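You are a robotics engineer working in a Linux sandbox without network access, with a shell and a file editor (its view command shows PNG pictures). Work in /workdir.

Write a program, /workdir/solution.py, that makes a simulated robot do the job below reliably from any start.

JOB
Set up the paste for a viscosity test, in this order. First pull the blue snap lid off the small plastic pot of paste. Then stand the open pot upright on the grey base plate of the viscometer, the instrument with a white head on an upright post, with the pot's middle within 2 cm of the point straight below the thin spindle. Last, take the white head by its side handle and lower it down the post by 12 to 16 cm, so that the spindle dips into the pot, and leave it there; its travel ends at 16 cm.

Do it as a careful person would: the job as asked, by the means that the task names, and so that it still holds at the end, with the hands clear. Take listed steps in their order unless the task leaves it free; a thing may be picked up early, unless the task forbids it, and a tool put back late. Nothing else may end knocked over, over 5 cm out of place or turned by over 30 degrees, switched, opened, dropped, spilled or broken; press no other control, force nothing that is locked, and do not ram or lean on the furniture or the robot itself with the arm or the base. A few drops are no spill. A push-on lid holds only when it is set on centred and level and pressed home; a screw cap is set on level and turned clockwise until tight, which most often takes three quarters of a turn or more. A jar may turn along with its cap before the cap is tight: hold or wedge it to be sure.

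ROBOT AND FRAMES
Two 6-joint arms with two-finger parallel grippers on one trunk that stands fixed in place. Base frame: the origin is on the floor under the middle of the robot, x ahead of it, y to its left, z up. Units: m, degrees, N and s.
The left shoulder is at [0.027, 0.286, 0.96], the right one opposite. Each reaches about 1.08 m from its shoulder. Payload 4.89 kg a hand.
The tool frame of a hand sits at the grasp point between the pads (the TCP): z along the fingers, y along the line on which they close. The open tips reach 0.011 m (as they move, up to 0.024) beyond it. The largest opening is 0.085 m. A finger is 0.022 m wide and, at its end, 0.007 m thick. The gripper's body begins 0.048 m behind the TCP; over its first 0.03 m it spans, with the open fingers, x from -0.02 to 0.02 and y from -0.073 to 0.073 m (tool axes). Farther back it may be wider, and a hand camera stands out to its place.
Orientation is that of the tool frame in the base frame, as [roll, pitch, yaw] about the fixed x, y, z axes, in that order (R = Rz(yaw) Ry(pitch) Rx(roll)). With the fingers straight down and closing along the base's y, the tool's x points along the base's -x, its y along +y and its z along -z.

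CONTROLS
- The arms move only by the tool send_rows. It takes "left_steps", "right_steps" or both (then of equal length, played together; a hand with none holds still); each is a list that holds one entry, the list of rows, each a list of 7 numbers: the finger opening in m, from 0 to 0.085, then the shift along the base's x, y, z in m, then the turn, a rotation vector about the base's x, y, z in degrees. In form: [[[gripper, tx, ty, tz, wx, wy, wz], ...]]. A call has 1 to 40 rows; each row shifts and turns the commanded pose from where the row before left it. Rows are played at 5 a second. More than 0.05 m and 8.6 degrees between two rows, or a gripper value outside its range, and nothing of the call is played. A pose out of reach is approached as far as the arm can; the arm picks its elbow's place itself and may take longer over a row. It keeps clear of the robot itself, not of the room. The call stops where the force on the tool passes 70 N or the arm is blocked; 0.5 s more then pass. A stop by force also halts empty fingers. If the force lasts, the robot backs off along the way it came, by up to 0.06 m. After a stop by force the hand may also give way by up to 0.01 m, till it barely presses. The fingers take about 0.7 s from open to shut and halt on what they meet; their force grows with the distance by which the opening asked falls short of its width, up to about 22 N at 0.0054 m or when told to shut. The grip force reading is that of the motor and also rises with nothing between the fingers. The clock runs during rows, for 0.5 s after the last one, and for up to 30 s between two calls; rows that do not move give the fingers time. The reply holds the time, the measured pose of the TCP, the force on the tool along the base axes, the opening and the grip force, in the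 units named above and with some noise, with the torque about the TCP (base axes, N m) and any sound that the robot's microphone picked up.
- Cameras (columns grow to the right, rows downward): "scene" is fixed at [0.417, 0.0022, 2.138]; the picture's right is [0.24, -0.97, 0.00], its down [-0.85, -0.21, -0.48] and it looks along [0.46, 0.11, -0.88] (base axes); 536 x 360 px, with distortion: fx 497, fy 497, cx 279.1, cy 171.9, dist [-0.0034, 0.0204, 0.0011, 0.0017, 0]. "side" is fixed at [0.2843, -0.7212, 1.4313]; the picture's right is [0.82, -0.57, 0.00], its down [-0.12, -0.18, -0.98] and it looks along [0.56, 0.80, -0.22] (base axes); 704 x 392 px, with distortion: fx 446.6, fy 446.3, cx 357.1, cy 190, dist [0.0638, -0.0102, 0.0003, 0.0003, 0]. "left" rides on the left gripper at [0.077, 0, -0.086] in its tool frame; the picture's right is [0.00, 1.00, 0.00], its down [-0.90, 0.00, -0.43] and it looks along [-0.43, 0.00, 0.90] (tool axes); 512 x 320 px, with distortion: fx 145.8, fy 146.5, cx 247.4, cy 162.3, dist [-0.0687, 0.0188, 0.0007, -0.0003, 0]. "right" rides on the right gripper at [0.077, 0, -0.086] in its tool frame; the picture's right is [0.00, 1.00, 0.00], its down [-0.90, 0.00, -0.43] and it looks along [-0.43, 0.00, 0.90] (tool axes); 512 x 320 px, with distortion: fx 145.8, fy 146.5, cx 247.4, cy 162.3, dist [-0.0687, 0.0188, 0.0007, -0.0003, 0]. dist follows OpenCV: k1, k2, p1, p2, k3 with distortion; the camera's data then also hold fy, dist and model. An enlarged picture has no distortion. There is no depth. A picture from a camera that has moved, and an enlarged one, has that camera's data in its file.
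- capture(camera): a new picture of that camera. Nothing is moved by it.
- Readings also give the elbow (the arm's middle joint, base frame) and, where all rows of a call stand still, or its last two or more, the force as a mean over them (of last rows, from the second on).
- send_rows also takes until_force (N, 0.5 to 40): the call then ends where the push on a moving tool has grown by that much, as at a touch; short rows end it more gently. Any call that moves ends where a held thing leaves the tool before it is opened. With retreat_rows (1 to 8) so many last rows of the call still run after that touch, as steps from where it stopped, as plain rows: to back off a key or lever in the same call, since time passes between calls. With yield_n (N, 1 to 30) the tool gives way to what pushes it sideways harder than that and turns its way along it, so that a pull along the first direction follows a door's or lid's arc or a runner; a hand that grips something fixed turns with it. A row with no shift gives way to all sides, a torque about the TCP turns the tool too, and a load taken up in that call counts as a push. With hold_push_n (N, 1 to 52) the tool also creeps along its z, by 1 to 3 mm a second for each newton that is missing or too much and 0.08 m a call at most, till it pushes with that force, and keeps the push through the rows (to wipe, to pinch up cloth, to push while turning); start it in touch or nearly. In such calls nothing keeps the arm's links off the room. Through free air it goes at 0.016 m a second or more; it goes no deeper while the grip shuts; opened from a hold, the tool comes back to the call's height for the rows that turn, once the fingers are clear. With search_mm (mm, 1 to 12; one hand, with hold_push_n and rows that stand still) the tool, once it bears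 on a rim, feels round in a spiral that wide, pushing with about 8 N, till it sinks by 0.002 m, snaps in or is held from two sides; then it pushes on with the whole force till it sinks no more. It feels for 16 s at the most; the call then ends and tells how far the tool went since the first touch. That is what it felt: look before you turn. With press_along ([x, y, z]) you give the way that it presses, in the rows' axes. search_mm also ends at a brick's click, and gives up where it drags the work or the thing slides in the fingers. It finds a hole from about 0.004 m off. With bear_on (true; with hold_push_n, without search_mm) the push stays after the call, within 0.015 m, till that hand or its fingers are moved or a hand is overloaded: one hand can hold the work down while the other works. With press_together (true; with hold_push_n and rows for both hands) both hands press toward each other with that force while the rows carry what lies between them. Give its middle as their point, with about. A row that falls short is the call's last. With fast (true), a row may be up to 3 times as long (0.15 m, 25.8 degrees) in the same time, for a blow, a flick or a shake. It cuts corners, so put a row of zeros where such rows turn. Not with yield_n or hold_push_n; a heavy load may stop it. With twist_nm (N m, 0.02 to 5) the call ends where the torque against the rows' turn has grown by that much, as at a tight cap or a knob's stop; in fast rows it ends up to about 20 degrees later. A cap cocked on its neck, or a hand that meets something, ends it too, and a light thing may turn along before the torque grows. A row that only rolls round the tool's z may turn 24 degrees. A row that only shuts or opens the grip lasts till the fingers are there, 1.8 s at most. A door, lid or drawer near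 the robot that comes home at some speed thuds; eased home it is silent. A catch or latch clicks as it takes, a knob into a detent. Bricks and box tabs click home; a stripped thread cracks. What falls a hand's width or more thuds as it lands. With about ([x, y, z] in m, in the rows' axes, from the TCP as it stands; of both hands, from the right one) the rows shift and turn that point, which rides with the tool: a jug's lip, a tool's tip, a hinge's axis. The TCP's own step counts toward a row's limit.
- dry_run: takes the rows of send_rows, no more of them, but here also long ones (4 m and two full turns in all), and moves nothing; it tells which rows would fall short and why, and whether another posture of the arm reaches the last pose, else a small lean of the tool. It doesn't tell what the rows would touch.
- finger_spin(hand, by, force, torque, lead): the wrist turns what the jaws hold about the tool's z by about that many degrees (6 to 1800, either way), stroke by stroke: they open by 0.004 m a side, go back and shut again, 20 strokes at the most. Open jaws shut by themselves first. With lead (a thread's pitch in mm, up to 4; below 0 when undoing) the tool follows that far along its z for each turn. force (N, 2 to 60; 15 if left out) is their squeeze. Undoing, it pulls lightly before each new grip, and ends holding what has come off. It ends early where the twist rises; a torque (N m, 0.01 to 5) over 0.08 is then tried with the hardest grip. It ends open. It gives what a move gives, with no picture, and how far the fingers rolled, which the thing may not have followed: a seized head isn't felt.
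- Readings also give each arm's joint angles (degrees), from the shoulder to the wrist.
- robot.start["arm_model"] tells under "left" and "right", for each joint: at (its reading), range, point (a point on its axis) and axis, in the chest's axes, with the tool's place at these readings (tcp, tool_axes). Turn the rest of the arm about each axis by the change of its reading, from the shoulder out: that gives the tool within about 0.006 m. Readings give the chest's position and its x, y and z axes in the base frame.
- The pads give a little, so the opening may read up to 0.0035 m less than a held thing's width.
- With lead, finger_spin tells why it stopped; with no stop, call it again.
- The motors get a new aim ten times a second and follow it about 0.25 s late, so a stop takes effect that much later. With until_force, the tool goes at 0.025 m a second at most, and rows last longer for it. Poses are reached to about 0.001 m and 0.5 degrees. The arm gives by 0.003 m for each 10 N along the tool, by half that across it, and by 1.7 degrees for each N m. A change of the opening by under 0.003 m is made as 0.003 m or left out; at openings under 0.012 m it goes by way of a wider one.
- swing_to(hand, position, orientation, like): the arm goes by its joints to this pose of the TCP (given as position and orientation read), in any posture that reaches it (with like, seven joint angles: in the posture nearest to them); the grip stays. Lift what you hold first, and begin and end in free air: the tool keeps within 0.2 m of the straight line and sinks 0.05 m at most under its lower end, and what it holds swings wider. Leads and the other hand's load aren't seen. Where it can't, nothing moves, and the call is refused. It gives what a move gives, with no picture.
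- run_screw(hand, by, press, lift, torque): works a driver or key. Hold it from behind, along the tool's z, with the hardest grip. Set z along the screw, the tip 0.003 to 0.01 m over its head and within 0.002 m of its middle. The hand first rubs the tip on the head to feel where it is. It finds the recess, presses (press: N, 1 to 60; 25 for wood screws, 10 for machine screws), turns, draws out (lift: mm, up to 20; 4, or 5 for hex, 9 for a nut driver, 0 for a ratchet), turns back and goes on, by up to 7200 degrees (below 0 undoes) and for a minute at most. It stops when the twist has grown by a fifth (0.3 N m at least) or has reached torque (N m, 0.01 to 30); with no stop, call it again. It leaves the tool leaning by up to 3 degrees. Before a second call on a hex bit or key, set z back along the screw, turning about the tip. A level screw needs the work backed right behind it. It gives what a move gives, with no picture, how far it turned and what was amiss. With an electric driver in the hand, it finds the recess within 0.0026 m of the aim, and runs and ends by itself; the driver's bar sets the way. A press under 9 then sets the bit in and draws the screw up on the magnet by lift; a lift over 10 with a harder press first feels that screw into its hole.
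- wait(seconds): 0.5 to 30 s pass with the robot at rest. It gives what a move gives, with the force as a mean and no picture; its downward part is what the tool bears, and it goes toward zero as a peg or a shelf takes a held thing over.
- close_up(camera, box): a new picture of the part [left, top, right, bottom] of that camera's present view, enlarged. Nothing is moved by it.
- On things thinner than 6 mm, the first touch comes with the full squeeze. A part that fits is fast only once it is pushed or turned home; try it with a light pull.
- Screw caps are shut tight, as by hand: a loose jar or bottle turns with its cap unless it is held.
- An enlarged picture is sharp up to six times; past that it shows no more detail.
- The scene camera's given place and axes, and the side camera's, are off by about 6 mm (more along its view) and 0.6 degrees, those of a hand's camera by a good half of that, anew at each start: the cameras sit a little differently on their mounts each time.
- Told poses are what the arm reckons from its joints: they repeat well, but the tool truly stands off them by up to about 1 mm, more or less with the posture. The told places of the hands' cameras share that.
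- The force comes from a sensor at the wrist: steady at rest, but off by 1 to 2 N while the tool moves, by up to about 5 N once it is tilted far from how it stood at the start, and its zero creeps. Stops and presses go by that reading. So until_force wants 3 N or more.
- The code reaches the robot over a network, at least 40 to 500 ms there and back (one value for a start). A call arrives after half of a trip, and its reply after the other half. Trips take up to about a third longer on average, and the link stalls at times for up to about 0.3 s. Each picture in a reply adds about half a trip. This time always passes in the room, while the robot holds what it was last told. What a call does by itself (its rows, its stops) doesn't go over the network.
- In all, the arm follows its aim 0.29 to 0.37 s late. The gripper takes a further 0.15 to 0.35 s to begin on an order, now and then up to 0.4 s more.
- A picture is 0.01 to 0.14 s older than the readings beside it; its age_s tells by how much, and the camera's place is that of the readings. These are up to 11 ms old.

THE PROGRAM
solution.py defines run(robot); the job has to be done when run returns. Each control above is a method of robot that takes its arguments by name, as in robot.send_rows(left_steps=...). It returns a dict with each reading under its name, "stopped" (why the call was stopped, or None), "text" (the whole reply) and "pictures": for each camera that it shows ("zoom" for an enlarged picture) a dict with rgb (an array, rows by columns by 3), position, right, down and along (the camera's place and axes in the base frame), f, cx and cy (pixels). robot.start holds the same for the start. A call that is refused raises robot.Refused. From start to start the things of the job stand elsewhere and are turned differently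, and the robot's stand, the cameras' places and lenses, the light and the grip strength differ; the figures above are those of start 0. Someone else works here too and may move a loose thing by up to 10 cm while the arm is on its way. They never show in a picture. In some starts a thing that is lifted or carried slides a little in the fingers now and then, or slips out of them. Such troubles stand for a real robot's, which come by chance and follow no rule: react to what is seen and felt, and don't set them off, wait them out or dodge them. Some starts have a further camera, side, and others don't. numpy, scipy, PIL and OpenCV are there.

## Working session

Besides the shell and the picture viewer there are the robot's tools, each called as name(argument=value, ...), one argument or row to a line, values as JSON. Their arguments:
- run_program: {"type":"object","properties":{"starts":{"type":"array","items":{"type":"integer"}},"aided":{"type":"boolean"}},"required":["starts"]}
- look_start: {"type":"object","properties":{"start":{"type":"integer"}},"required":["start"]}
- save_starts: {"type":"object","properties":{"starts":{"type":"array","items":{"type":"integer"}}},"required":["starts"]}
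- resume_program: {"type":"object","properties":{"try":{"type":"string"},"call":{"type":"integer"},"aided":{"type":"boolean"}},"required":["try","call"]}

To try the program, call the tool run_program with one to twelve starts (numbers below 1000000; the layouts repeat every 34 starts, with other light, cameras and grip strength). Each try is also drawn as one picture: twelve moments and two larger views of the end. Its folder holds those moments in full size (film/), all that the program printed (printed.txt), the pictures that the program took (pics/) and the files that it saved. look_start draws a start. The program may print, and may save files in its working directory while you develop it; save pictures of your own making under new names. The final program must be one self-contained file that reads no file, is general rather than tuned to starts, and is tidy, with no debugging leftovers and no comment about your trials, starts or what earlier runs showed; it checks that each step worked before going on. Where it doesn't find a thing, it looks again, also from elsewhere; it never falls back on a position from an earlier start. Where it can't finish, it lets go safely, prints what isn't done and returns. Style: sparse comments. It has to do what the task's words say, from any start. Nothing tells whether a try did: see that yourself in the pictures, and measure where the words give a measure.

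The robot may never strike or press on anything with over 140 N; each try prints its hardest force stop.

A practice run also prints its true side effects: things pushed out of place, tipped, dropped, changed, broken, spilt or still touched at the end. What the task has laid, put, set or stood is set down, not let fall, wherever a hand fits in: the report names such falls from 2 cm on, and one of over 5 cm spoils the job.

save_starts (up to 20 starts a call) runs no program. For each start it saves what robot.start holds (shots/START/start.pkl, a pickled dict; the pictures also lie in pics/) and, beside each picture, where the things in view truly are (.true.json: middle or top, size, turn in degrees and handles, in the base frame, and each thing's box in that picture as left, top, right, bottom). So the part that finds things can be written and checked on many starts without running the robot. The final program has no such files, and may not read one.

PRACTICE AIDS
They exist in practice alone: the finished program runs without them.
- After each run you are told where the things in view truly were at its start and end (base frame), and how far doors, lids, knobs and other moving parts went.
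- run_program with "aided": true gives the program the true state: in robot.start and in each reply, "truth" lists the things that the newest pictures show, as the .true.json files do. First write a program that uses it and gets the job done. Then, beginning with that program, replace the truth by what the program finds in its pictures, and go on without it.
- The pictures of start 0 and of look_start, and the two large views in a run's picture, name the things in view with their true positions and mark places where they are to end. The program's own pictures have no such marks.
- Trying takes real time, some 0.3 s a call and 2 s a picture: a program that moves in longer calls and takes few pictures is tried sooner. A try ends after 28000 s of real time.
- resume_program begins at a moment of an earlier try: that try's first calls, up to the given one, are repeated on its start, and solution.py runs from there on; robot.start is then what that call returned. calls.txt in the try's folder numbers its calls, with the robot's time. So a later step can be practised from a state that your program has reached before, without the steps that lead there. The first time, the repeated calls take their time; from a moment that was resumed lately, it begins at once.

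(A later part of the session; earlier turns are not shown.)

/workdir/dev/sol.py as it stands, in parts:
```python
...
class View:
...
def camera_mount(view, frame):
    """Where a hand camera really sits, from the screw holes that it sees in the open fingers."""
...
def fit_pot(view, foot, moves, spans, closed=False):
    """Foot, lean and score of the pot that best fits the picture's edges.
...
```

run_program(
  starts=[204011,211186,218373,225548,232723,239899,247074,254249,512345,678901,789013,987654],
)

```text
start 204011: the program ran to its end; ended at 146 s after 76 calls; force stops 0; side effects: none; picture: runs/017_start204011/film.png
truly, at the start (base frame, m): mixing cup middle [0.652, 0.345, 0.873], turned -50.0 degrees; viscometer base top [0.95, -0.05, 0.846], turned -90.0 degrees; viscometer head middle [0.969, -0.051, 1.282], slid to 0.0 (shut 0.0, open 0.16)
truly, at the end (base frame, m): mixing cup middle [0.944, -0.054, 0.889], turned -136.0 degrees; viscometer base top [0.95, -0.05, 0.846], turned -90.0 degrees; viscometer head middle [0.969, -0.051, 1.135], slid to 0.1474 (shut 0.0, open 0.16); viscometer start button middle [0.868, -0.072, 1.123], slid to -0.0 (shut 0.0, open 0.003); viscometer power button middle [0.868, -0.028, 1.123], slid to -0.0 (shut 0.0, open 0.003); viscometer spindle middle [0.95, -0.05, 0.91], turned to 0.0 degrees (shut 0.0, open 360.0); viscometer speed dial middle [1.08, -0.11, 0.857], turned to 0.0 degrees (shut 0.0, open 160.0); lid middle [0.822, 0.203, 0.835], turned -120.0 degrees; viscometer cord middle [1.148, -0.287, 0.838]
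truly, parts that move: viscometer head slides from 0 (shut) to 160 (open) mm: 0 at the start, 0 to 147.4 on the way, 147.4 at the end; viscometer start button slides from 0 (shut) to 3 (open) mm: -0 at the start, -0 to -0 on the way, -0 at the end; viscometer power button slides from 0 (shut) to 3 (open) mm: -0 at the start, -0 to -0 on the way, -0 at the end; viscometer spindle turns from 0 (shut) to 360 (open) degrees: 0 at the start, 0 to 0 on the way, 0 at the end; third electrical bench drawer slides from 0 (shut) to 360 (open) mm: 0 at the start, 0 to 0 on the way, 0 at the end; withstand tester voltage dial turns from 0 (shut) to 230 (open) degrees: 0 at the start, 0 to 0 on the way, 0 at the end; viscometer speed dial turns from 0 (shut) to 160 (open) degrees: 0 at the start, 0 to 0 on the way, 0 at the end; fourth electrical bench drawer slides from 0 (shut) to 360 (open) mm: 0 at the start, 0 to 0 on the way, 0 at the end
Done: the pot stands under the spindle and the head is 14.8 cm down.

start 211186: the program ran to its end; ended at 132 s after 74 calls; force stops 0; side effects: none; picture: runs/017_start211186/film.png
truly, at the start (base frame, m): mixing cup middle [0.792, 0.127, 0.873], turned -57.0 degrees; viscometer base top [0.95, -0.05, 0.846], turned -90.0 degrees; viscometer head middle [0.969, -0.051, 1.282], slid to 0.0 (shut 0.0, open 0.16)
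truly, at the end (base frame, m): mixing cup middle [0.945, -0.055, 0.889], turned -84.0 degrees; viscometer base top [0.95, -0.05, 0.846], turned -90.0 degrees; viscometer head middle [0.969, -0.051, 1.136], slid to 0.1461 (shut 0.0, open 0.16); viscometer start button middle [0.868, -0.072, 1.125], slid to -0.0 (shut 0.0, open 0.003); viscometer power button middle [0.868, -0.028, 1.125], slid to -0.0 (shut 0.0, open 0.003); viscometer spindle middle [0.95, -0.05, 0.911], turned to 0.0 degrees (shut 0.0, open 360.0); viscometer speed dial middle [1.08, -0.11, 0.857], turned to 0.0 degrees (shut 0.0, open 160.0); lid middle [0.824, 0.203, 0.835], turned -57.0 degrees; viscometer cord middle [1.148, -0.286, 0.838]
truly, parts that move: viscometer head slides from 0 (shut) to 160 (open) mm: 0 at the start, 0 to 146.1 on the way, 146.1 at the end; viscometer start button slides from 0 (shut) to 3 (open) mm: -0 at the start, -0 to -0 on the way, -0 at the end; viscometer power button slides from 0 (shut) to 3 (open) mm: -0 at the start, -0 to -0 on the way, -0 at the end; viscometer spindle turns from 0 (shut) to 360 (open) degrees: 0 at the start, 0 to 0 on the way, 0 at the end; third electrical bench drawer slides from 0 (shut) to 360 (open) mm: 0 at the start, 0 to 0 on the way, 0 at the end; viscometer speed dial turns from 0 (shut) to 160 (open) degrees: 0 at the start, 0 to 0 on the way, 0 at the end; fourth electrical bench drawer slides from 0 (shut) to 360 (open) mm: 0 at the start, 0 to 0 on the way, 0 at the end
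Done: the pot stands under the spindle and the head is 14.6 cm down.

start 218373: the program ran to its end; ended at 133 s after 78 calls; force stops 0; side effects: none; picture: runs/017_start218373/film.png
truly, at the start (base frame, m): mixing cup middle [1.049, 0.288, 0.873], turned 159.0 degrees; viscometer base top [0.95, -0.1, 0.846], turned -90.0 degrees; viscometer head middle [0.969, -0.101, 1.282], slid to 0.0 (shut 0.0, open 0.16)
truly, at the end (base frame, m): mixing cup middle [0.95, -0.098, 0.889], turned 73.0 degrees; viscometer base top [0.95, -0.1, 0.846], turned -90.0 degrees; viscometer head middle [0.969, -0.101, 1.134], slid to 0.1484 (shut 0.0, open 0.16); viscometer start button middle [0.868, -0.122, 1.122], slid to -0.0 (shut 0.0, open 0.003); viscometer power button middle [0.868, -0.078, 1.122], slid to -0.0 (shut 0.0, open 0.003); viscometer spindle middle [0.95, -0.1, 0.909], turned to 0.0 degrees (shut 0.0, open 360.0); viscometer speed dial middle [1.08, -0.16, 0.857], turned to 0.0 degrees (shut 0.0, open 160.0); lid middle [0.822, 0.155, 0.835], turned 100.0 degrees; viscometer cord middle [1.148, -0.337, 0.838]
truly, parts that move: viscometer head slides from 0 (shut) to 160 (open) mm: 0 at the start, 0 to 148.4 on the way, 148.4 at the end; viscometer start button slides from 0 (shut) to 3 (open) mm: -0 at the start, -0 to -0 on the way, -0 at the end; viscometer power button slides from 0 (shut) to 3 (open) mm: -0 at the start, -0 to -0 on the way, -0 at the end; viscometer spindle turns from 0 (shut) to 360 (open) degrees: 0 at the start, 0 to 0 on the way, 0 at the end; third electrical bench drawer slides from 0 (shut) to 360 (open) mm: 0 at the start, 0 to 0 on the way, 0 at the end; viscometer speed dial turns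 from 0 (shut) to 160 (open) degrees: 0 at the start, 0 to 0 on the way, 0 at the end; fourth electrical bench drawer slides from 0 (shut) to 360 (open) mm: 0 at the start, 0 to 0 on the way, 0 at the end
Done: the pot stands under the spindle and the head is 14.8 cm down.

start 225548: the program ran to its end; ended at 144 s after 76 calls; force stops 0; side effects: none; picture: runs/017_start225548/film.png
truly, at the start (base frame, m): mixing cup middle [0.859, 0.454, 0.873], turned 116.0 degrees; viscometer base top [0.95, -0.05, 0.846], turned -90.0 degrees; viscometer head middle [0.969, -0.051, 1.282], slid to 0.0 (shut 0.0, open 0.16)
truly, at the end (base frame, m): mixing cup middle [0.951, -0.047, 0.889], turned -10.0 degrees; viscometer base top [0.95, -0.05, 0.846], turned -90.0 degrees; viscometer head middle [0.969, -0.051, 1.135], slid to 0.1476 (shut 0.0, open 0.16); viscometer start button middle [0.868, -0.072, 1.123], slid to -0.0 (shut 0.0, open 0.003); viscometer power button middle [0.868, -0.028, 1.123], slid to -0.0 (shut 0.0, open 0.003); viscometer spindle middle [0.95, -0.05, 0.91], turned to 0.0 degrees (shut 0.0, open 360.0); viscometer speed dial middle [1.08, -0.11, 0.857], turned to 0.0 degrees (shut 0.0, open 160.0); lid middle [0.82, 0.204, 0.835], turned 17.0 degrees; viscometer cord middle [1.148, -0.287, 0.838]
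truly, parts that move: viscometer head slides from 0 (shut) to 160 (open) mm: 0 at the start, 0 to 147.6 on the way, 147.6 at the end; viscometer start button slides from 0 (shut) to 3 (open) mm: -0 at the start, -0 to -0 on the way, -0 at the end; viscometer power button slides from 0 (shut) to 3 (open) mm: -0 at the start, -0 to -0 on the way, -0 at the end; viscometer spindle turns from 0 (shut) to 360 (open) degrees: 0 at the start, 0 to 0 on the way, 0 at the end; withstand tester voltage dial turns from 0 (shut) to 230 (open) degrees: 0 at the start, 0 to 0 on the way, 0 at the end; third electrical bench drawer slides from 0 (shut) to 360 (open) mm: 0 at the start, 0 to 0 on the way, 0 at the end; withstand tester stop button slides from 0 (shut) to 3 (open) mm: -0 at the start, -0 to -0 on the way, -0 at the end; viscometer speed dial turns from 0 (shut) to 160 (open) degrees: 0 at the start, 0 to 0 on the way, 0 at the end
Done: the pot stands under the spindle and the head is 14.7 cm down.

start 232723: the program ran to its end; ended at 140 s after 76 calls; force stops 0; side effects: none; picture: runs/017_start232723/film.png
truly, at the start (base frame, m): mixing cup middle [1.01, 0.229, 0.873], turned -75.0 degrees; viscometer base top [0.95, 0.0, 0.846], turned -90.0 degrees; viscometer head middle [0.969, -0.001, 1.282], slid to 0.0 (shut 0.0, open 0.16)
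truly, at the end (base frame, m): mixing cup middle [0.949, 0.003, 0.889], turned -106.0 degrees; viscometer base top [0.95, 0.0, 0.846], turned -90.0 degrees; viscometer head middle [0.969, -0.001, 1.135], slid to 0.1474 (shut 0.0, open 0.16); viscometer start button middle [0.868, -0.022, 1.123], slid to -0.0 (shut 0.0, open 0.003); viscometer power button middle [0.868, 0.022, 1.123], slid to -0.0 (shut 0.0, open 0.003); viscometer spindle middle [0.95, 0.0, 0.91], turned to 0.0 degrees (shut 0.0, open 360.0); viscometer speed dial middle [1.08, -0.06, 0.857], turned to 0.0 degrees (shut 0.0, open 160.0); lid middle [0.82, 0.255, 0.835], turned -85.0 degrees; viscometer cord middle [1.148, -0.237, 0.838]
truly, parts that move: viscometer head slides from 0 (shut) to 160 (open) mm: 0 at the start, 0 to 147.4 on the way, 147.4 at the end; viscometer power button slides from 0 (shut) to 3 (open) mm: -0 at the start, -0 to -0 on the way, -0 at the end; viscometer start button slides from 0 (shut) to 3 (open) mm: -0 at the start, -0 to -0 on the way, -0 at the end; viscometer spindle turns from 0 (shut) to 360 (open) degrees: 0 at the start, 0 to 0 on the way, 0 at the end; viscometer speed dial turns from 0 (shut) to 160 (open) degrees: 0 at the start, 0 to 0 on the way, 0 at the end; third electrical bench drawer slides from 0 (shut) to 360 (open) mm: 0 at the start, 0 to 0 on the way, 0 at the end
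Done: the pot stands under the spindle and the head is 14.7 cm down.

start 239899: the program ran to its end; ended at 135 s after 74 calls; force stops 0; side effects: none; picture: runs/017_start239899/film.png
truly, at the start (base frame, m): mixing cup middle [0.803, 0.163, 0.873], turned 165.0 degrees; viscometer base top [0.95, -0.15, 0.846], turned -90.0 degrees; viscometer head middle [0.969, -0.151, 1.282], slid to 0.0 (shut 0.0, open 0.16)
truly, at the end (base frame, m): mixing cup middle [0.947, -0.152, 0.889], turned 119.0 degrees; viscometer base top [0.95, -0.15, 0.846], turned -90.0 degrees; viscometer head middle [0.969, -0.151, 1.134], slid to 0.1481 (shut 0.0, open 0.16); viscometer start button middle [0.868, -0.172, 1.123], slid to -0.0 (shut 0.0, open 0.003); viscometer power button middle [0.868, -0.128, 1.123], slid to -0.0 (shut 0.0, open 0.003); viscometer spindle middle [0.95, -0.15, 0.909], turned to 0.0 degrees (shut 0.0, open 360.0); viscometer speed dial middle [1.08, -0.21, 0.857], turned to 0.0 degrees (shut 0.0, open 160.0); lid middle [0.822, 0.104, 0.835], turned 146.0 degrees; viscometer cord middle [1.148, -0.387, 0.838]
truly, parts that move: viscometer head slides from 0 (shut) to 160 (open) mm: 0 at the start, 0 to 148.1 on the way, 148.1 at the end; viscometer start button slides from 0 (shut) to 3 (open) mm: -0 at the start, -0 to -0 on the way, -0 at the end; viscometer power button slides from 0 (shut) to 3 (open) mm: -0 at the start, -0 to -0 on the way, -0 at the end; viscometer spindle turns from 0 (shut) to 360 (open) degrees: 0 at the start, 0 to 0 on the way, 0 at the end; withstand tester voltage dial turns from 0 (shut) to 230 (open) degrees: 0 at the start, 0 to 0 on the way, 0 at the end; third electrical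 bench drawer slides from 0 (shut) to 360 (open) mm: 0 at the start, 0 to 0 on the way, 0 at the end; viscometer speed dial turns from 0 (shut) to 160 (open) degrees: 0 at the start, 0 to 0 on the way, 0 at the end; fourth electrical bench drawer slides from 0 (shut) to 360 (open) mm: 0 at the start, 0 to 0 on the way, 0 at the end
Done: the pot stands under the spindle and the head is 14.8 cm down.

start 247074: the program ran to its end; ended at 131 s after 74 calls; force stops 0; side effects: none; picture: runs/017_start247074/film.png
truly, at the start (base frame, m): mixing cup middle [0.808, 0.144, 0.873], turned 75.0 degrees; viscometer base top [0.95, 0.0, 0.846], turned -90.0 degrees; viscometer head middle [0.969, -0.001, 1.282], slid to 0.0 (shut 0.0, open 0.16)
truly, at the end (base frame, m): mixing cup middle [0.951, 0.0, 0.889], turned 53.0 degrees; viscometer base top [0.95, 0.0, 0.846], turned -90.0 degrees; viscometer head middle [0.969, -0.001, 1.135], slid to 0.1468 (shut 0.0, open 0.16); viscometer start button middle [0.868, -0.022, 1.124], slid to -0.0 (shut 0.0, open 0.003); viscometer power button middle [0.868, 0.022, 1.124], slid to -0.0 (shut 0.0, open 0.003); viscometer spindle middle [0.95, 0.0, 0.911], turned to 0.0 degrees (shut 0.0, open 360.0); viscometer speed dial middle [1.08, -0.06, 0.857], turned to 0.0 degrees (shut 0.0, open 160.0); lid middle [0.826, 0.253, 0.835], turned 80.0 degrees; viscometer cord middle [1.148, -0.237, 0.838]
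truly, parts that move: viscometer head slides from 0 (shut) to 160 (open) mm: 0 at the start, 0 to 146.8 on the way, 146.8 at the end; viscometer power button slides from 0 (shut) to 3 (open) mm: -0 at the start, -0 to -0 on the way, -0 at the end; viscometer start button slides from 0 (shut) to 3 (open) mm: -0 at the start, -0 to -0 on the way, -0 at the end; viscometer spindle turns from 0 (shut) to 360 (open) degrees: 0 at the start, 0 to 0 on the way, 0 at the end; third electrical bench drawer slides from 0 (shut) to 360 (open) mm: 0 at the start, 0 to 0 on the way, 0 at the end; viscometer speed dial turns from 0 (shut) to 160 (open) degrees: 0 at the start, 0 to 0 on the way, 0 at the end; fourth electrical bench drawer slides from 0 (shut) to 360 (open) mm: 0 at the start, 0 to 0 on the way, 0 at the end
Done: the pot stands under the spindle and the head is 14.7 cm down.

start 254249: the program ran to its end; ended at 133 s after 74 calls; force stops 0; side effects: none; picture: runs/017_start254249/film.png
truly, at the start (base frame, m): mixing cup middle [0.882, 0.159, 0.873], turned 155.0 degrees; viscometer base top [0.95, -0.1, 0.846], turned -90.0 degrees; viscometer head middle [0.969, -0.101, 1.282], slid to 0.0 (shut 0.0, open 0.16)
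truly, at the end (base frame, m): mixing cup middle [0.95, -0.099, 0.889], turned 119.0 degrees; viscometer base top [0.95, -0.1, 0.846], turned -90.0 degrees; viscometer head middle [0.969, -0.101, 1.135], slid to 0.1474 (shut 0.0, open 0.16); viscometer start button middle [0.868, -0.122, 1.123], slid to -0.0 (shut 0.0, open 0.003); viscometer power button middle [0.868, -0.078, 1.123], slid to -0.0 (shut 0.0, open 0.003); viscometer spindle middle [0.95, -0.1, 0.91], turned to 0.0 degrees (shut 0.0, open 360.0); viscometer speed dial middle [1.08, -0.16, 0.857], turned to 0.0 degrees (shut 0.0, open 160.0); lid middle [0.823, 0.153, 0.835], turned 145.0 degrees; viscometer cord middle [1.148, -0.337, 0.838]
truly, parts that move: viscometer head slides from 0 (shut) to 160 (open) mm: 0 at the start, 0 to 147.4 on the way, 147.4 at the end; viscometer start button slides from 0 (shut) to 3 (open) mm: -0 at the start, -0 to -0 on the way, -0 at the end; viscometer power button slides from 0 (shut) to 3 (open) mm: -0 at the start, -0 to -0 on the way, -0 at the end; viscometer spindle turns from 0 (shut) to 360 (open) degrees: 0 at the start, 0 to 0 on the way, 0 at the end; third electrical bench drawer slides from 0 (shut) to 360 (open) mm: 0 at the start, 0 to 0 on the way, 0 at the end; viscometer speed dial turns from 0 (shut) to 160 (open) degrees: 0 at the start, 0 to 0 on the way, 0 at the end; fourth electrical bench drawer slides from 0 (shut) to 360 (open) mm: 0 at the start, 0 to 0 on the way, 0 at the end
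Done: the pot stands under the spindle and the head is 14.8 cm down.

start 512345: the program ran to its end; ended at 160 s after 88 calls; force stops 0; side effects: none; picture: runs/017_start512345/film.png
truly, at the start (base frame, m): mixing cup middle [0.869, 0.25, 0.873], turned -86.0 degrees; viscometer base top [0.95, 0.0, 0.846], turned -90.0 degrees; viscometer head middle [0.969, -0.001, 1.282], slid to 0.0 (shut 0.0, open 0.16)
truly, at the end (base frame, m): mixing cup middle [0.947, -0.001, 0.889], turned -121.0 degrees; viscometer base top [0.95, 0.0, 0.846], turned -90.0 degrees; viscometer head middle [0.969, -0.001, 1.135], slid to 0.1476 (shut 0.0, open 0.16); viscometer start button middle [0.868, -0.022, 1.123], slid to -0.0 (shut 0.0, open 0.003); viscometer power button middle [0.868, 0.022, 1.123], slid to -0.0 (shut 0.0, open 0.003); viscometer spindle middle [0.95, 0.0, 0.91], turned to 0.0 degrees (shut 0.0, open 360.0); viscometer speed dial middle [1.08, -0.06, 0.857], turned to 0.0 degrees (shut 0.0, open 160.0); lid middle [0.82, 0.253, 0.835], turned -97.0 degrees; viscometer cord middle [1.148, -0.237, 0.838]
truly, parts that move: viscometer head slides from 0 (shut) to 160 (open) mm: 0 at the start, 0 to 147.6 on the way, 147.6 at the end; viscometer power button slides from 0 (shut) to 3 (open) mm: -0 at the start, -0 to -0 on the way, -0 at the end; viscometer start button slides from 0 (shut) to 3 (open) mm: -0 at the start, -0 to -0 on the way, -0 at the end; viscometer spindle turns from 0 (shut) to 360 (open) degrees: 0 at the start, 0 to 0 on the way, 0 at the end; third electrical bench drawer slides from 0 (shut) to 360 (open) mm: 0 at the start, 0 to 0 on the way, 0 at the end; viscometer speed dial turns from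 0 (shut) to 160 (open) degrees: 0 at the start, 0 to 0 on the way, 0 at the end; fourth electrical bench drawer slides from 0 (shut) to 360 (open) mm: 0 at the start, 0 to 0 on the way, 0 at the end
Done: the pot stands under the spindle and the head is 14.8 cm down.

start 678901: the program ran to its end; ended at 148 s after 74 calls; force stops 0; side effects: none; picture: runs/017_start678901/film.png
truly, at the start (base frame, m): mixing cup middle [0.875, 0.293, 0.873], turned -66.0 degrees; viscometer base top [0.95, -0.05, 0.846], turned -90.0 degrees; viscometer head middle [0.969, -0.051, 1.282], slid to 0.0 (shut 0.0, open 0.16)
truly, at the end (base frame, m): mixing cup middle [0.948, -0.051, 0.889], turned -129.0 degrees; viscometer base top [0.95, -0.05, 0.846], turned -90.0 degrees; viscometer head middle [0.969, -0.051, 1.135], slid to 0.1469 (shut 0.0, open 0.16); viscometer start button middle [0.868, -0.072, 1.124], slid to -0.0 (shut 0.0, open 0.003); viscometer power button middle [0.868, -0.028, 1.124], slid to -0.0 (shut 0.0, open 0.003); viscometer spindle middle [0.95, -0.05, 0.91], turned to 0.0 degrees (shut 0.0, open 360.0); viscometer speed dial middle [1.08, -0.11, 0.857], turned to 0.0 degrees (shut 0.0, open 160.0); lid middle [0.826, 0.203, 0.835], turned -106.0 degrees; viscometer cord middle [1.148, -0.287, 0.838]
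truly, parts that move: viscometer head slides from 0 (shut) to 160 (open) mm: 0 at the start, 0 to 146.9 on the way, 146.9 at the end; viscometer start button slides from 0 (shut) to 3 (open) mm: -0 at the start, -0 to -0 on the way, -0 at the end; viscometer power button slides from 0 (shut) to 3 (open) mm: -0 at the start, -0 to -0 on the way, -0 at the end; viscometer spindle turns from 0 (shut) to 360 (open) degrees: 0 at the start, 0 to 0 on the way, 0 at the end; third electrical bench drawer slides from 0 (shut) to 360 (open) mm: 0 at the start, 0 to 0 on the way, 0 at the end; withstand tester voltage dial turns from 0 (shut) to 230 (open) degrees: 0 at the start, 0 to 0 on the way, 0 at the end; viscometer speed dial turns from 0 (shut) to 160 (open) degrees: 0 at the start, 0 to 0 on the way, 0 at the end; fourth electrical bench drawer slides from 0 (shut) to 360 (open) mm: 0 at the start, 0 to 0 on the way, 0 at the end
Done: the pot stands under the spindle and the head is 14.7 cm down.

start 789013: the program ran to its end; ended at 150 s after 76 calls; force stops 0; side effects: none; picture: runs/017_start789013/film.png
truly, at the start (base frame, m): mixing cup middle [0.995, 0.1, 0.873], turned -51.0 degrees; viscometer base top [0.95, -0.05, 0.846], turned -90.0 degrees; viscometer head middle [0.969, -0.051, 1.282], slid to 0.0 (shut 0.0, open 0.16)
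truly, at the end (base frame, m): mixing cup middle [0.95, -0.047, 0.889], turned -81.0 degrees; viscometer base top [0.95, -0.05, 0.846], turned -90.0 degrees; viscometer head middle [0.969, -0.051, 1.136], slid to 0.1466 (shut 0.0, open 0.16); viscometer start button middle [0.868, -0.072, 1.124], slid to -0.0 (shut 0.0, open 0.003); viscometer power button middle [0.868, -0.028, 1.124], slid to -0.0 (shut 0.0, open 0.003); viscometer spindle middle [0.95, -0.05, 0.911], turned to 0.0 degrees (shut 0.0, open 360.0); viscometer speed dial middle [1.08, -0.11, 0.857], turned to 0.0 degrees (shut 0.0, open 160.0); lid middle [0.821, 0.204, 0.835], turned -56.0 degrees; viscometer cord middle [1.148, -0.287, 0.838]
truly, parts that move: viscometer head slides from 0 (shut) to 160 (open) mm: 0 at the start, 0 to 146.6 on the way, 146.6 at the end; viscometer start button slides from 0 (shut) to 3 (open) mm: -0 at the start, -0 to -0 on the way, -0 at the end; viscometer power button slides from 0 (shut) to 3 (open) mm: -0 at the start, -0 to -0 on the way, -0 at the end; viscometer spindle turns from 0 (shut) to 360 (open) degrees: 0 at the start, 0 to 0 on the way, 0 at the end; viscometer speed dial turns from 0 (shut) to 160 (open) degrees: 0 at the start, 0 to 0 on the way, 0 at the end; third electrical bench drawer slides from 0 (shut) to 360 (open) mm: 0 at the start, 0 to 0 on the way, 0 at the end; fourth electrical bench drawer slides from 0 (shut) to 360 (open) mm: 0 at the start, 0 to 0 on the way, 0 at the end
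Done: the pot stands under the spindle and the head is 14.7 cm down.

start 987654: the program ran to its end; ended at 137 s after 72 calls; force stops 0; side effects: none; picture: runs/017_start987654/film.png
truly, at the start (base frame, m): mixing cup middle [0.727, 0.029, 0.873], turned -145.0 degrees; viscometer base top [0.95, -0.05, 0.846], turned -90.0 degrees; viscometer head middle [0.969, -0.051, 1.282], slid to 0.0 (shut 0.0, open 0.16)
truly, at the end (base frame, m): mixing cup middle [0.948, -0.048, 0.889], turned -167.0 degrees; viscometer base top [0.95, -0.05, 0.846], turned -90.0 degrees; viscometer head middle [0.969, -0.051, 1.134], slid to 0.1486 (shut 0.0, open 0.16); viscometer start button middle [0.868, -0.072, 1.122], slid to -0.0 (shut 0.0, open 0.003); viscometer power button middle [0.868, -0.028, 1.122], slid to -0.0 (shut 0.0, open 0.003); viscometer spindle middle [0.95, -0.05, 0.909], turned to 0.0 degrees (shut 0.0, open 360.0); viscometer speed dial middle [1.08, -0.11, 0.857], turned to 0.0 degrees (shut 0.0, open 160.0); lid middle [0.821, 0.203, 0.835], turned -141.0 degrees; viscometer cord middle [1.148, -0.287, 0.838]
truly, parts that move: viscometer head slides from 0 (shut) to 160 (open) mm: 0 at the start, 0 to 148.6 on the way, 148.6 at the end; viscometer start button slides from 0 (shut) to 3 (open) mm: -0 at the start, -0 to -0 on the way, -0 at the end; viscometer power button slides from 0 (shut) to 3 (open) mm: -0 at the start, -0 to -0 on the way, -0 at the end; viscometer spindle turns from 0 (shut) to 360 (open) degrees: 0 at the start, 0 to 0 on the way, 0 at the end; third electrical bench drawer slides from 0 (shut) to 360 (open) mm: 0 at the start, 0 to 0 on the way, 0 at the end; viscometer speed dial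 turns from 0 (shut) to 160 (open) degrees: 0 at the start, 0 to 0 on the way, 0 at the end; fourth electrical bench drawer slides from 0 (shut) to 360 (open) mm: 0 at the start, 0 to 0 on the way, 0 at the end
Done: the pot stands under the spindle and the head is 14.9 cm down.
```

```bash
cd /workdir && awk '{printf "%s:%s ", $1, substr($4,1,2)}' runs/017_start512345/calls.txt; echo; ls runs/017_start512345/pics/*.png | xargs -n1 basename | tr '\n' ' '; python - <<'E'
from PIL import Image, ImageDraw
import glob,os
fs=[f for f in sorted(glob.glob('runs/017_start512345/pics/*.png')) if int(os.path.basename(f)[:3])>=17][:24]
im=Image.new('RGB',(6*256,4*160))
for i,f in enumerate(fs):
    t=Image.open(f).convert('RGB').resize((256,160)); ImageDraw.Draw(t).text((3,3),os.path.basename(f)[:-4],fill=(255,255,0))
    im.paste(t,((i%6)*256,(i//6)*160))
im.save('dev/m512.png')
E
```

```text
1:se 2:se 3:ca 4:ca 5:ca 6:ca 7:se 8:se 9:cl 10:cl 11:se 12:se 13:ca 14:se 15:cl 16:se 17:cl 18:se 19:se 20:se 21:ca 22:se 23:ca 24:se 25:se 26:se 27:cl 28:se 29:sw 30:se 31:cl 32:se 33:cl 34:se 35:se 36:se 37:cl 38:se 39:se 40:se 41:se 42:se 43:se 44:se 45:se 46:se 47:se 48:se 49:ca 50:se 51:ca 52:se 53:se 54:se 55:cl 56:se 57:cl 58:se 59:cl 60:se 61:se 62:se 63:ca 64:se 65:ca 66:se 67:ca 68:se 69:ca 70:se 71:se 72:se 73:cl 74:cl 75:cl 76:se 77:se 78:sw 79:se 80:se 81:se 82:se 83:cl 84:se 85:se 86:se 87:cl 88:cl 
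000_left.png 000_right.png 000_scene.png 000_side.png 004_scene.png 005_side.png 006_left.png 007_right.png 011_zoom.png 012_zoom.png 016_scene.png 018_zoom.png 021_zoom.png 026_left.png 029_left.png 034_zoom.png 039_zoom.png 042_zoom.png 047_zoom.png 063_right.png 065_right.png 071_zoom.png 073_zoom.png 075_zoom.png 080_right.png 082_right.png 085_right.png 087_right.png 092_zoom.png 093_zoom.png 094_zoom.png 104_zoom.png 110_zoom.png 111_zoom.png 
```

View /workdir/dev/m512.png

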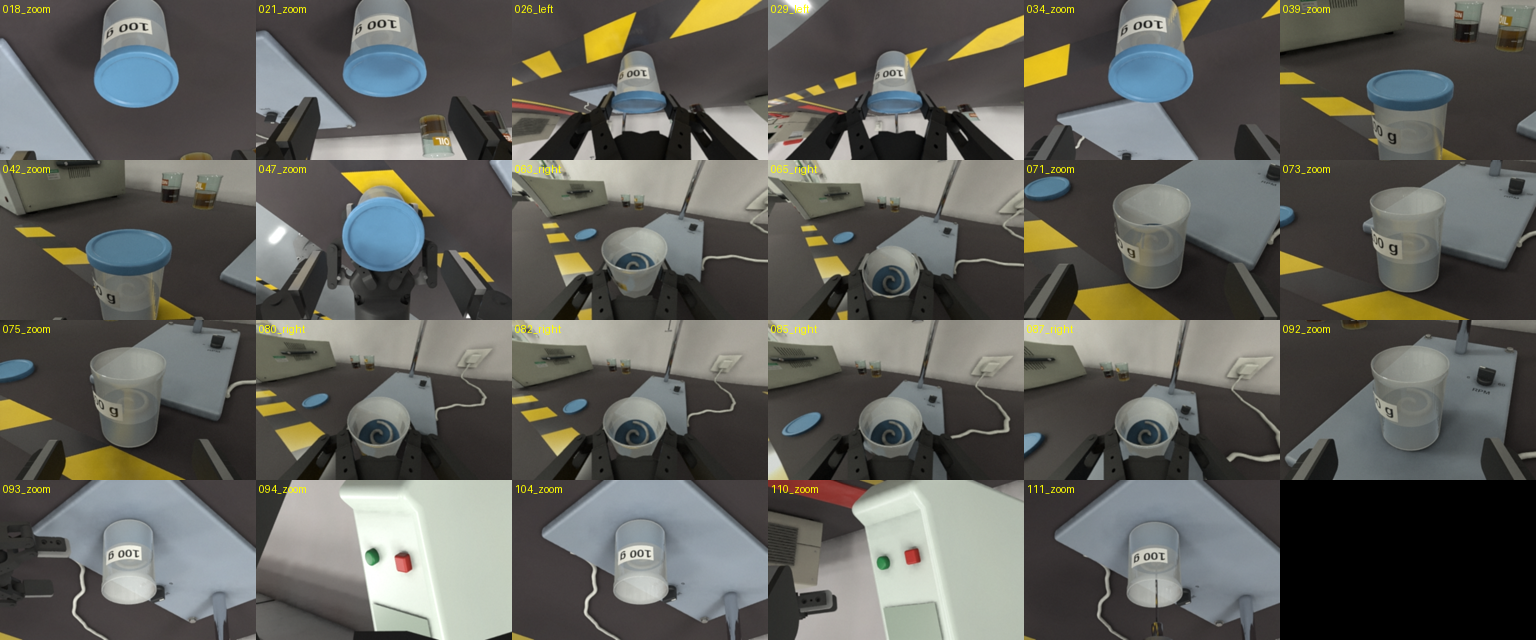

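View /workdir/runs/017_start512345/film.png

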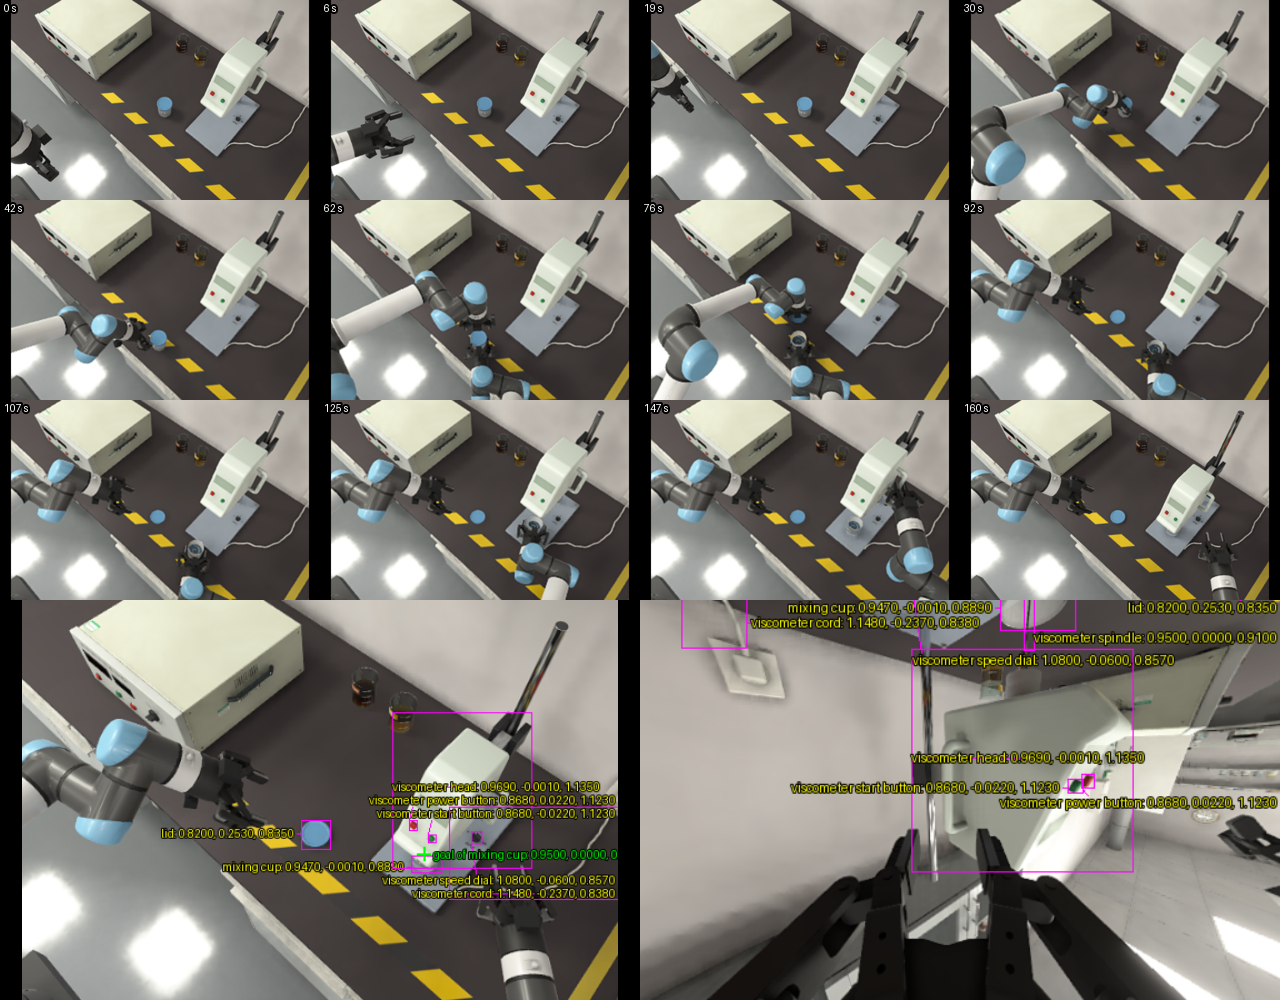

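```bash
cd /workdir && cat runs/017_start512345/pics/065_right.json | head -c 600; echo; python - <<'E'
import sys,glob,json,os,re,numpy as np
from PIL import Image
from multiprocessing import Pool
sys.path.insert(0,'dev'); import sol
def load(f):
    j=json.load(open(f[:-4]+'.json')); j['rgb']=np.array(Image.open(f).convert('RGB')); return j
def frame_of(j):
    C=np.array([j['right'],j['down'],j['along']]).T
    T=np.array([[0,1,0],[-0.902,0,-0.432],[-0.432,0,0.902]]).T
    return C@np.linalg.inv(T)
def one(d):
    seq=''.join({'send_rows':'s','capture':'c','close_up':'z','swing_to':'w'}[l.split()[3]] for l in open(d+'/calls.txt'))
    lid=len(re.search(r'wszszsssz(s+)c',seq).group(1))
    out={}
    for hand in('left','right'):
        j0=load(f'{d}/pics/000_{hand}.png'); mount=sol.camera_mount(sol.View(j0,np.zeros(3)),frame_of(j0))
        for f in sorted(glob.glob(f'{d}/pics/*_{hand}.png')):
            n=int(os.path.basename(f)[:3])
            if n<12: continue
            j=load(f); F=frame_of(j); tcp=np.array(j['position'])-F@sol.CAMERA_MOUNT
            if tcp[2]>1.0: continue
            closed=F[2,2]<-0.4; h=sol.LID_GRIP if closed else sol.BODY_GRIP
            ax=F[:,1]; mv=np.array([[*np.cross(ax,sol.UP),0,0,0],[*sol.UP,0,0,0],[0,0,0,*(20*ax)]])
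            foot,lean,sc=sol.fit_pot(sol.View(j,tcp+F@mount),tcp-(h+0.018)*sol.UP,mv,[0.012,0.018,0.03],closed)
            out.setdefault('closed' if closed else 'open',[]).append(int(round(1000*(tcp[2]-foot[2]-h))) if sc>0.5 else None)
    return d[5:],lid,out
with Pool(4) as p:
    R=p.map(one,sorted(glob.glob('runs/01[4-7]_*')))
n=0
for d,lid,o in R:
    big=any(v is not None and v>=8 for k in o for v in o[k]); n+=big
    if big or lid!=11: print(d,lid,o)
print(len(R),'runs; slides >= 8 mm in',n,'; lid call counts',sorted({r[1] for r in R}))
E
```

```text
{"position": [0.7548, -0.0442, 0.9937], "right": [0.6241, -0.7814, -0.0032], "down": [-0.4791, -0.3795, -0.7915], "along": [0.6172, 0.4954, -0.6112], "f": 145.8, "cx": 247.4, "cy": 162.3, "fy": 146.5, "dist": [-0.0687, 0.0188, 0.0007, -0.0003, 0], "model": "radial", "age_s": 0.04}
014_start105 11 {'closed': [0, 0, -1], 'open': [12, 12, 11, 13]}
014_start110 11 {'closed': [3, 3, 0], 'open': [13, 32, 1, 1, 1, 1]}
014_start111 11 {'closed': [1, 12, 14], 'open': [0, 0, 0, 1]}
015_start3143 11 {'closed': [12], 'open': [-1, -1, 1, 2]}
015_start4198 11 {'closed': [15, 18], 'open': [-2, -2, -2, -1]}
015_start6308 11 {'closed': [-1, 0], 'open': [14, 13, 14, 14]}
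015_start8418 11 {'closed': [0, -1, -1, -2], 'open': [14, 13, 16, 16]}
016_start86077 11 {'closed': [4, -1], 'open': [14, 13, 13, 13]}
017_start204011 11 {'closed': [0, 6], 'open': [13, 25, 25, 27, 26]}
017_start225548 11 {'closed': [0, 2, 0], 'open': [13, 13, 14, 14]}
017_start512345 11 {'closed': [3, 6], 'open': [-1, 26, 12, 12, 12, 11]}
48 runs; slides >= 8 mm in 11 ; lid call counts [11]
```

```bash
cd /workdir && cmp solution.py runs/017_start987654/solution.py && cmp solution.py dev/sol.py && echo same; grep -nE "open\(|truth|pickle|imwrite|imread|\.save|print\(" solution.py; grep -n "#" solution.py; python -m pyflakes solution.py 2>&1 | head
```

```text
same
665:                print(f"Done: the pot stands under the spindle and the head is {100 * travel:.1f} cm down.")
700:        print(f"Not done: {', '.join(to_do[done:])} ({trouble}).")
12:# The gripper, in its tool frame.
17:# The pot; heights are above its foot.
22:# The viscometer, from the point on its plate below the spindle: toward the post, left, up.
31:# Places for the left hand to look from (position, yaw, dip); the right hand mirrors them.
33:# The same for watching the viscometer, in its own axes.
41:# ---- Geometry
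69:# ---- Vision
233:# ---- The arms
356:# ---- The job
389:    # -- Finding things
483:    # -- Handling the pot
536:        # Far from the viscometer other things may stand close behind the pot: there, come from the inner side.
572:        # A lid that has fallen back askew may only be reached with the jaws turned.
589:        # Without the pop the lid may still be on, so then the hand first feels whether it is free.
600:    # -- The three steps
python3.13: No module named pyflakes
```

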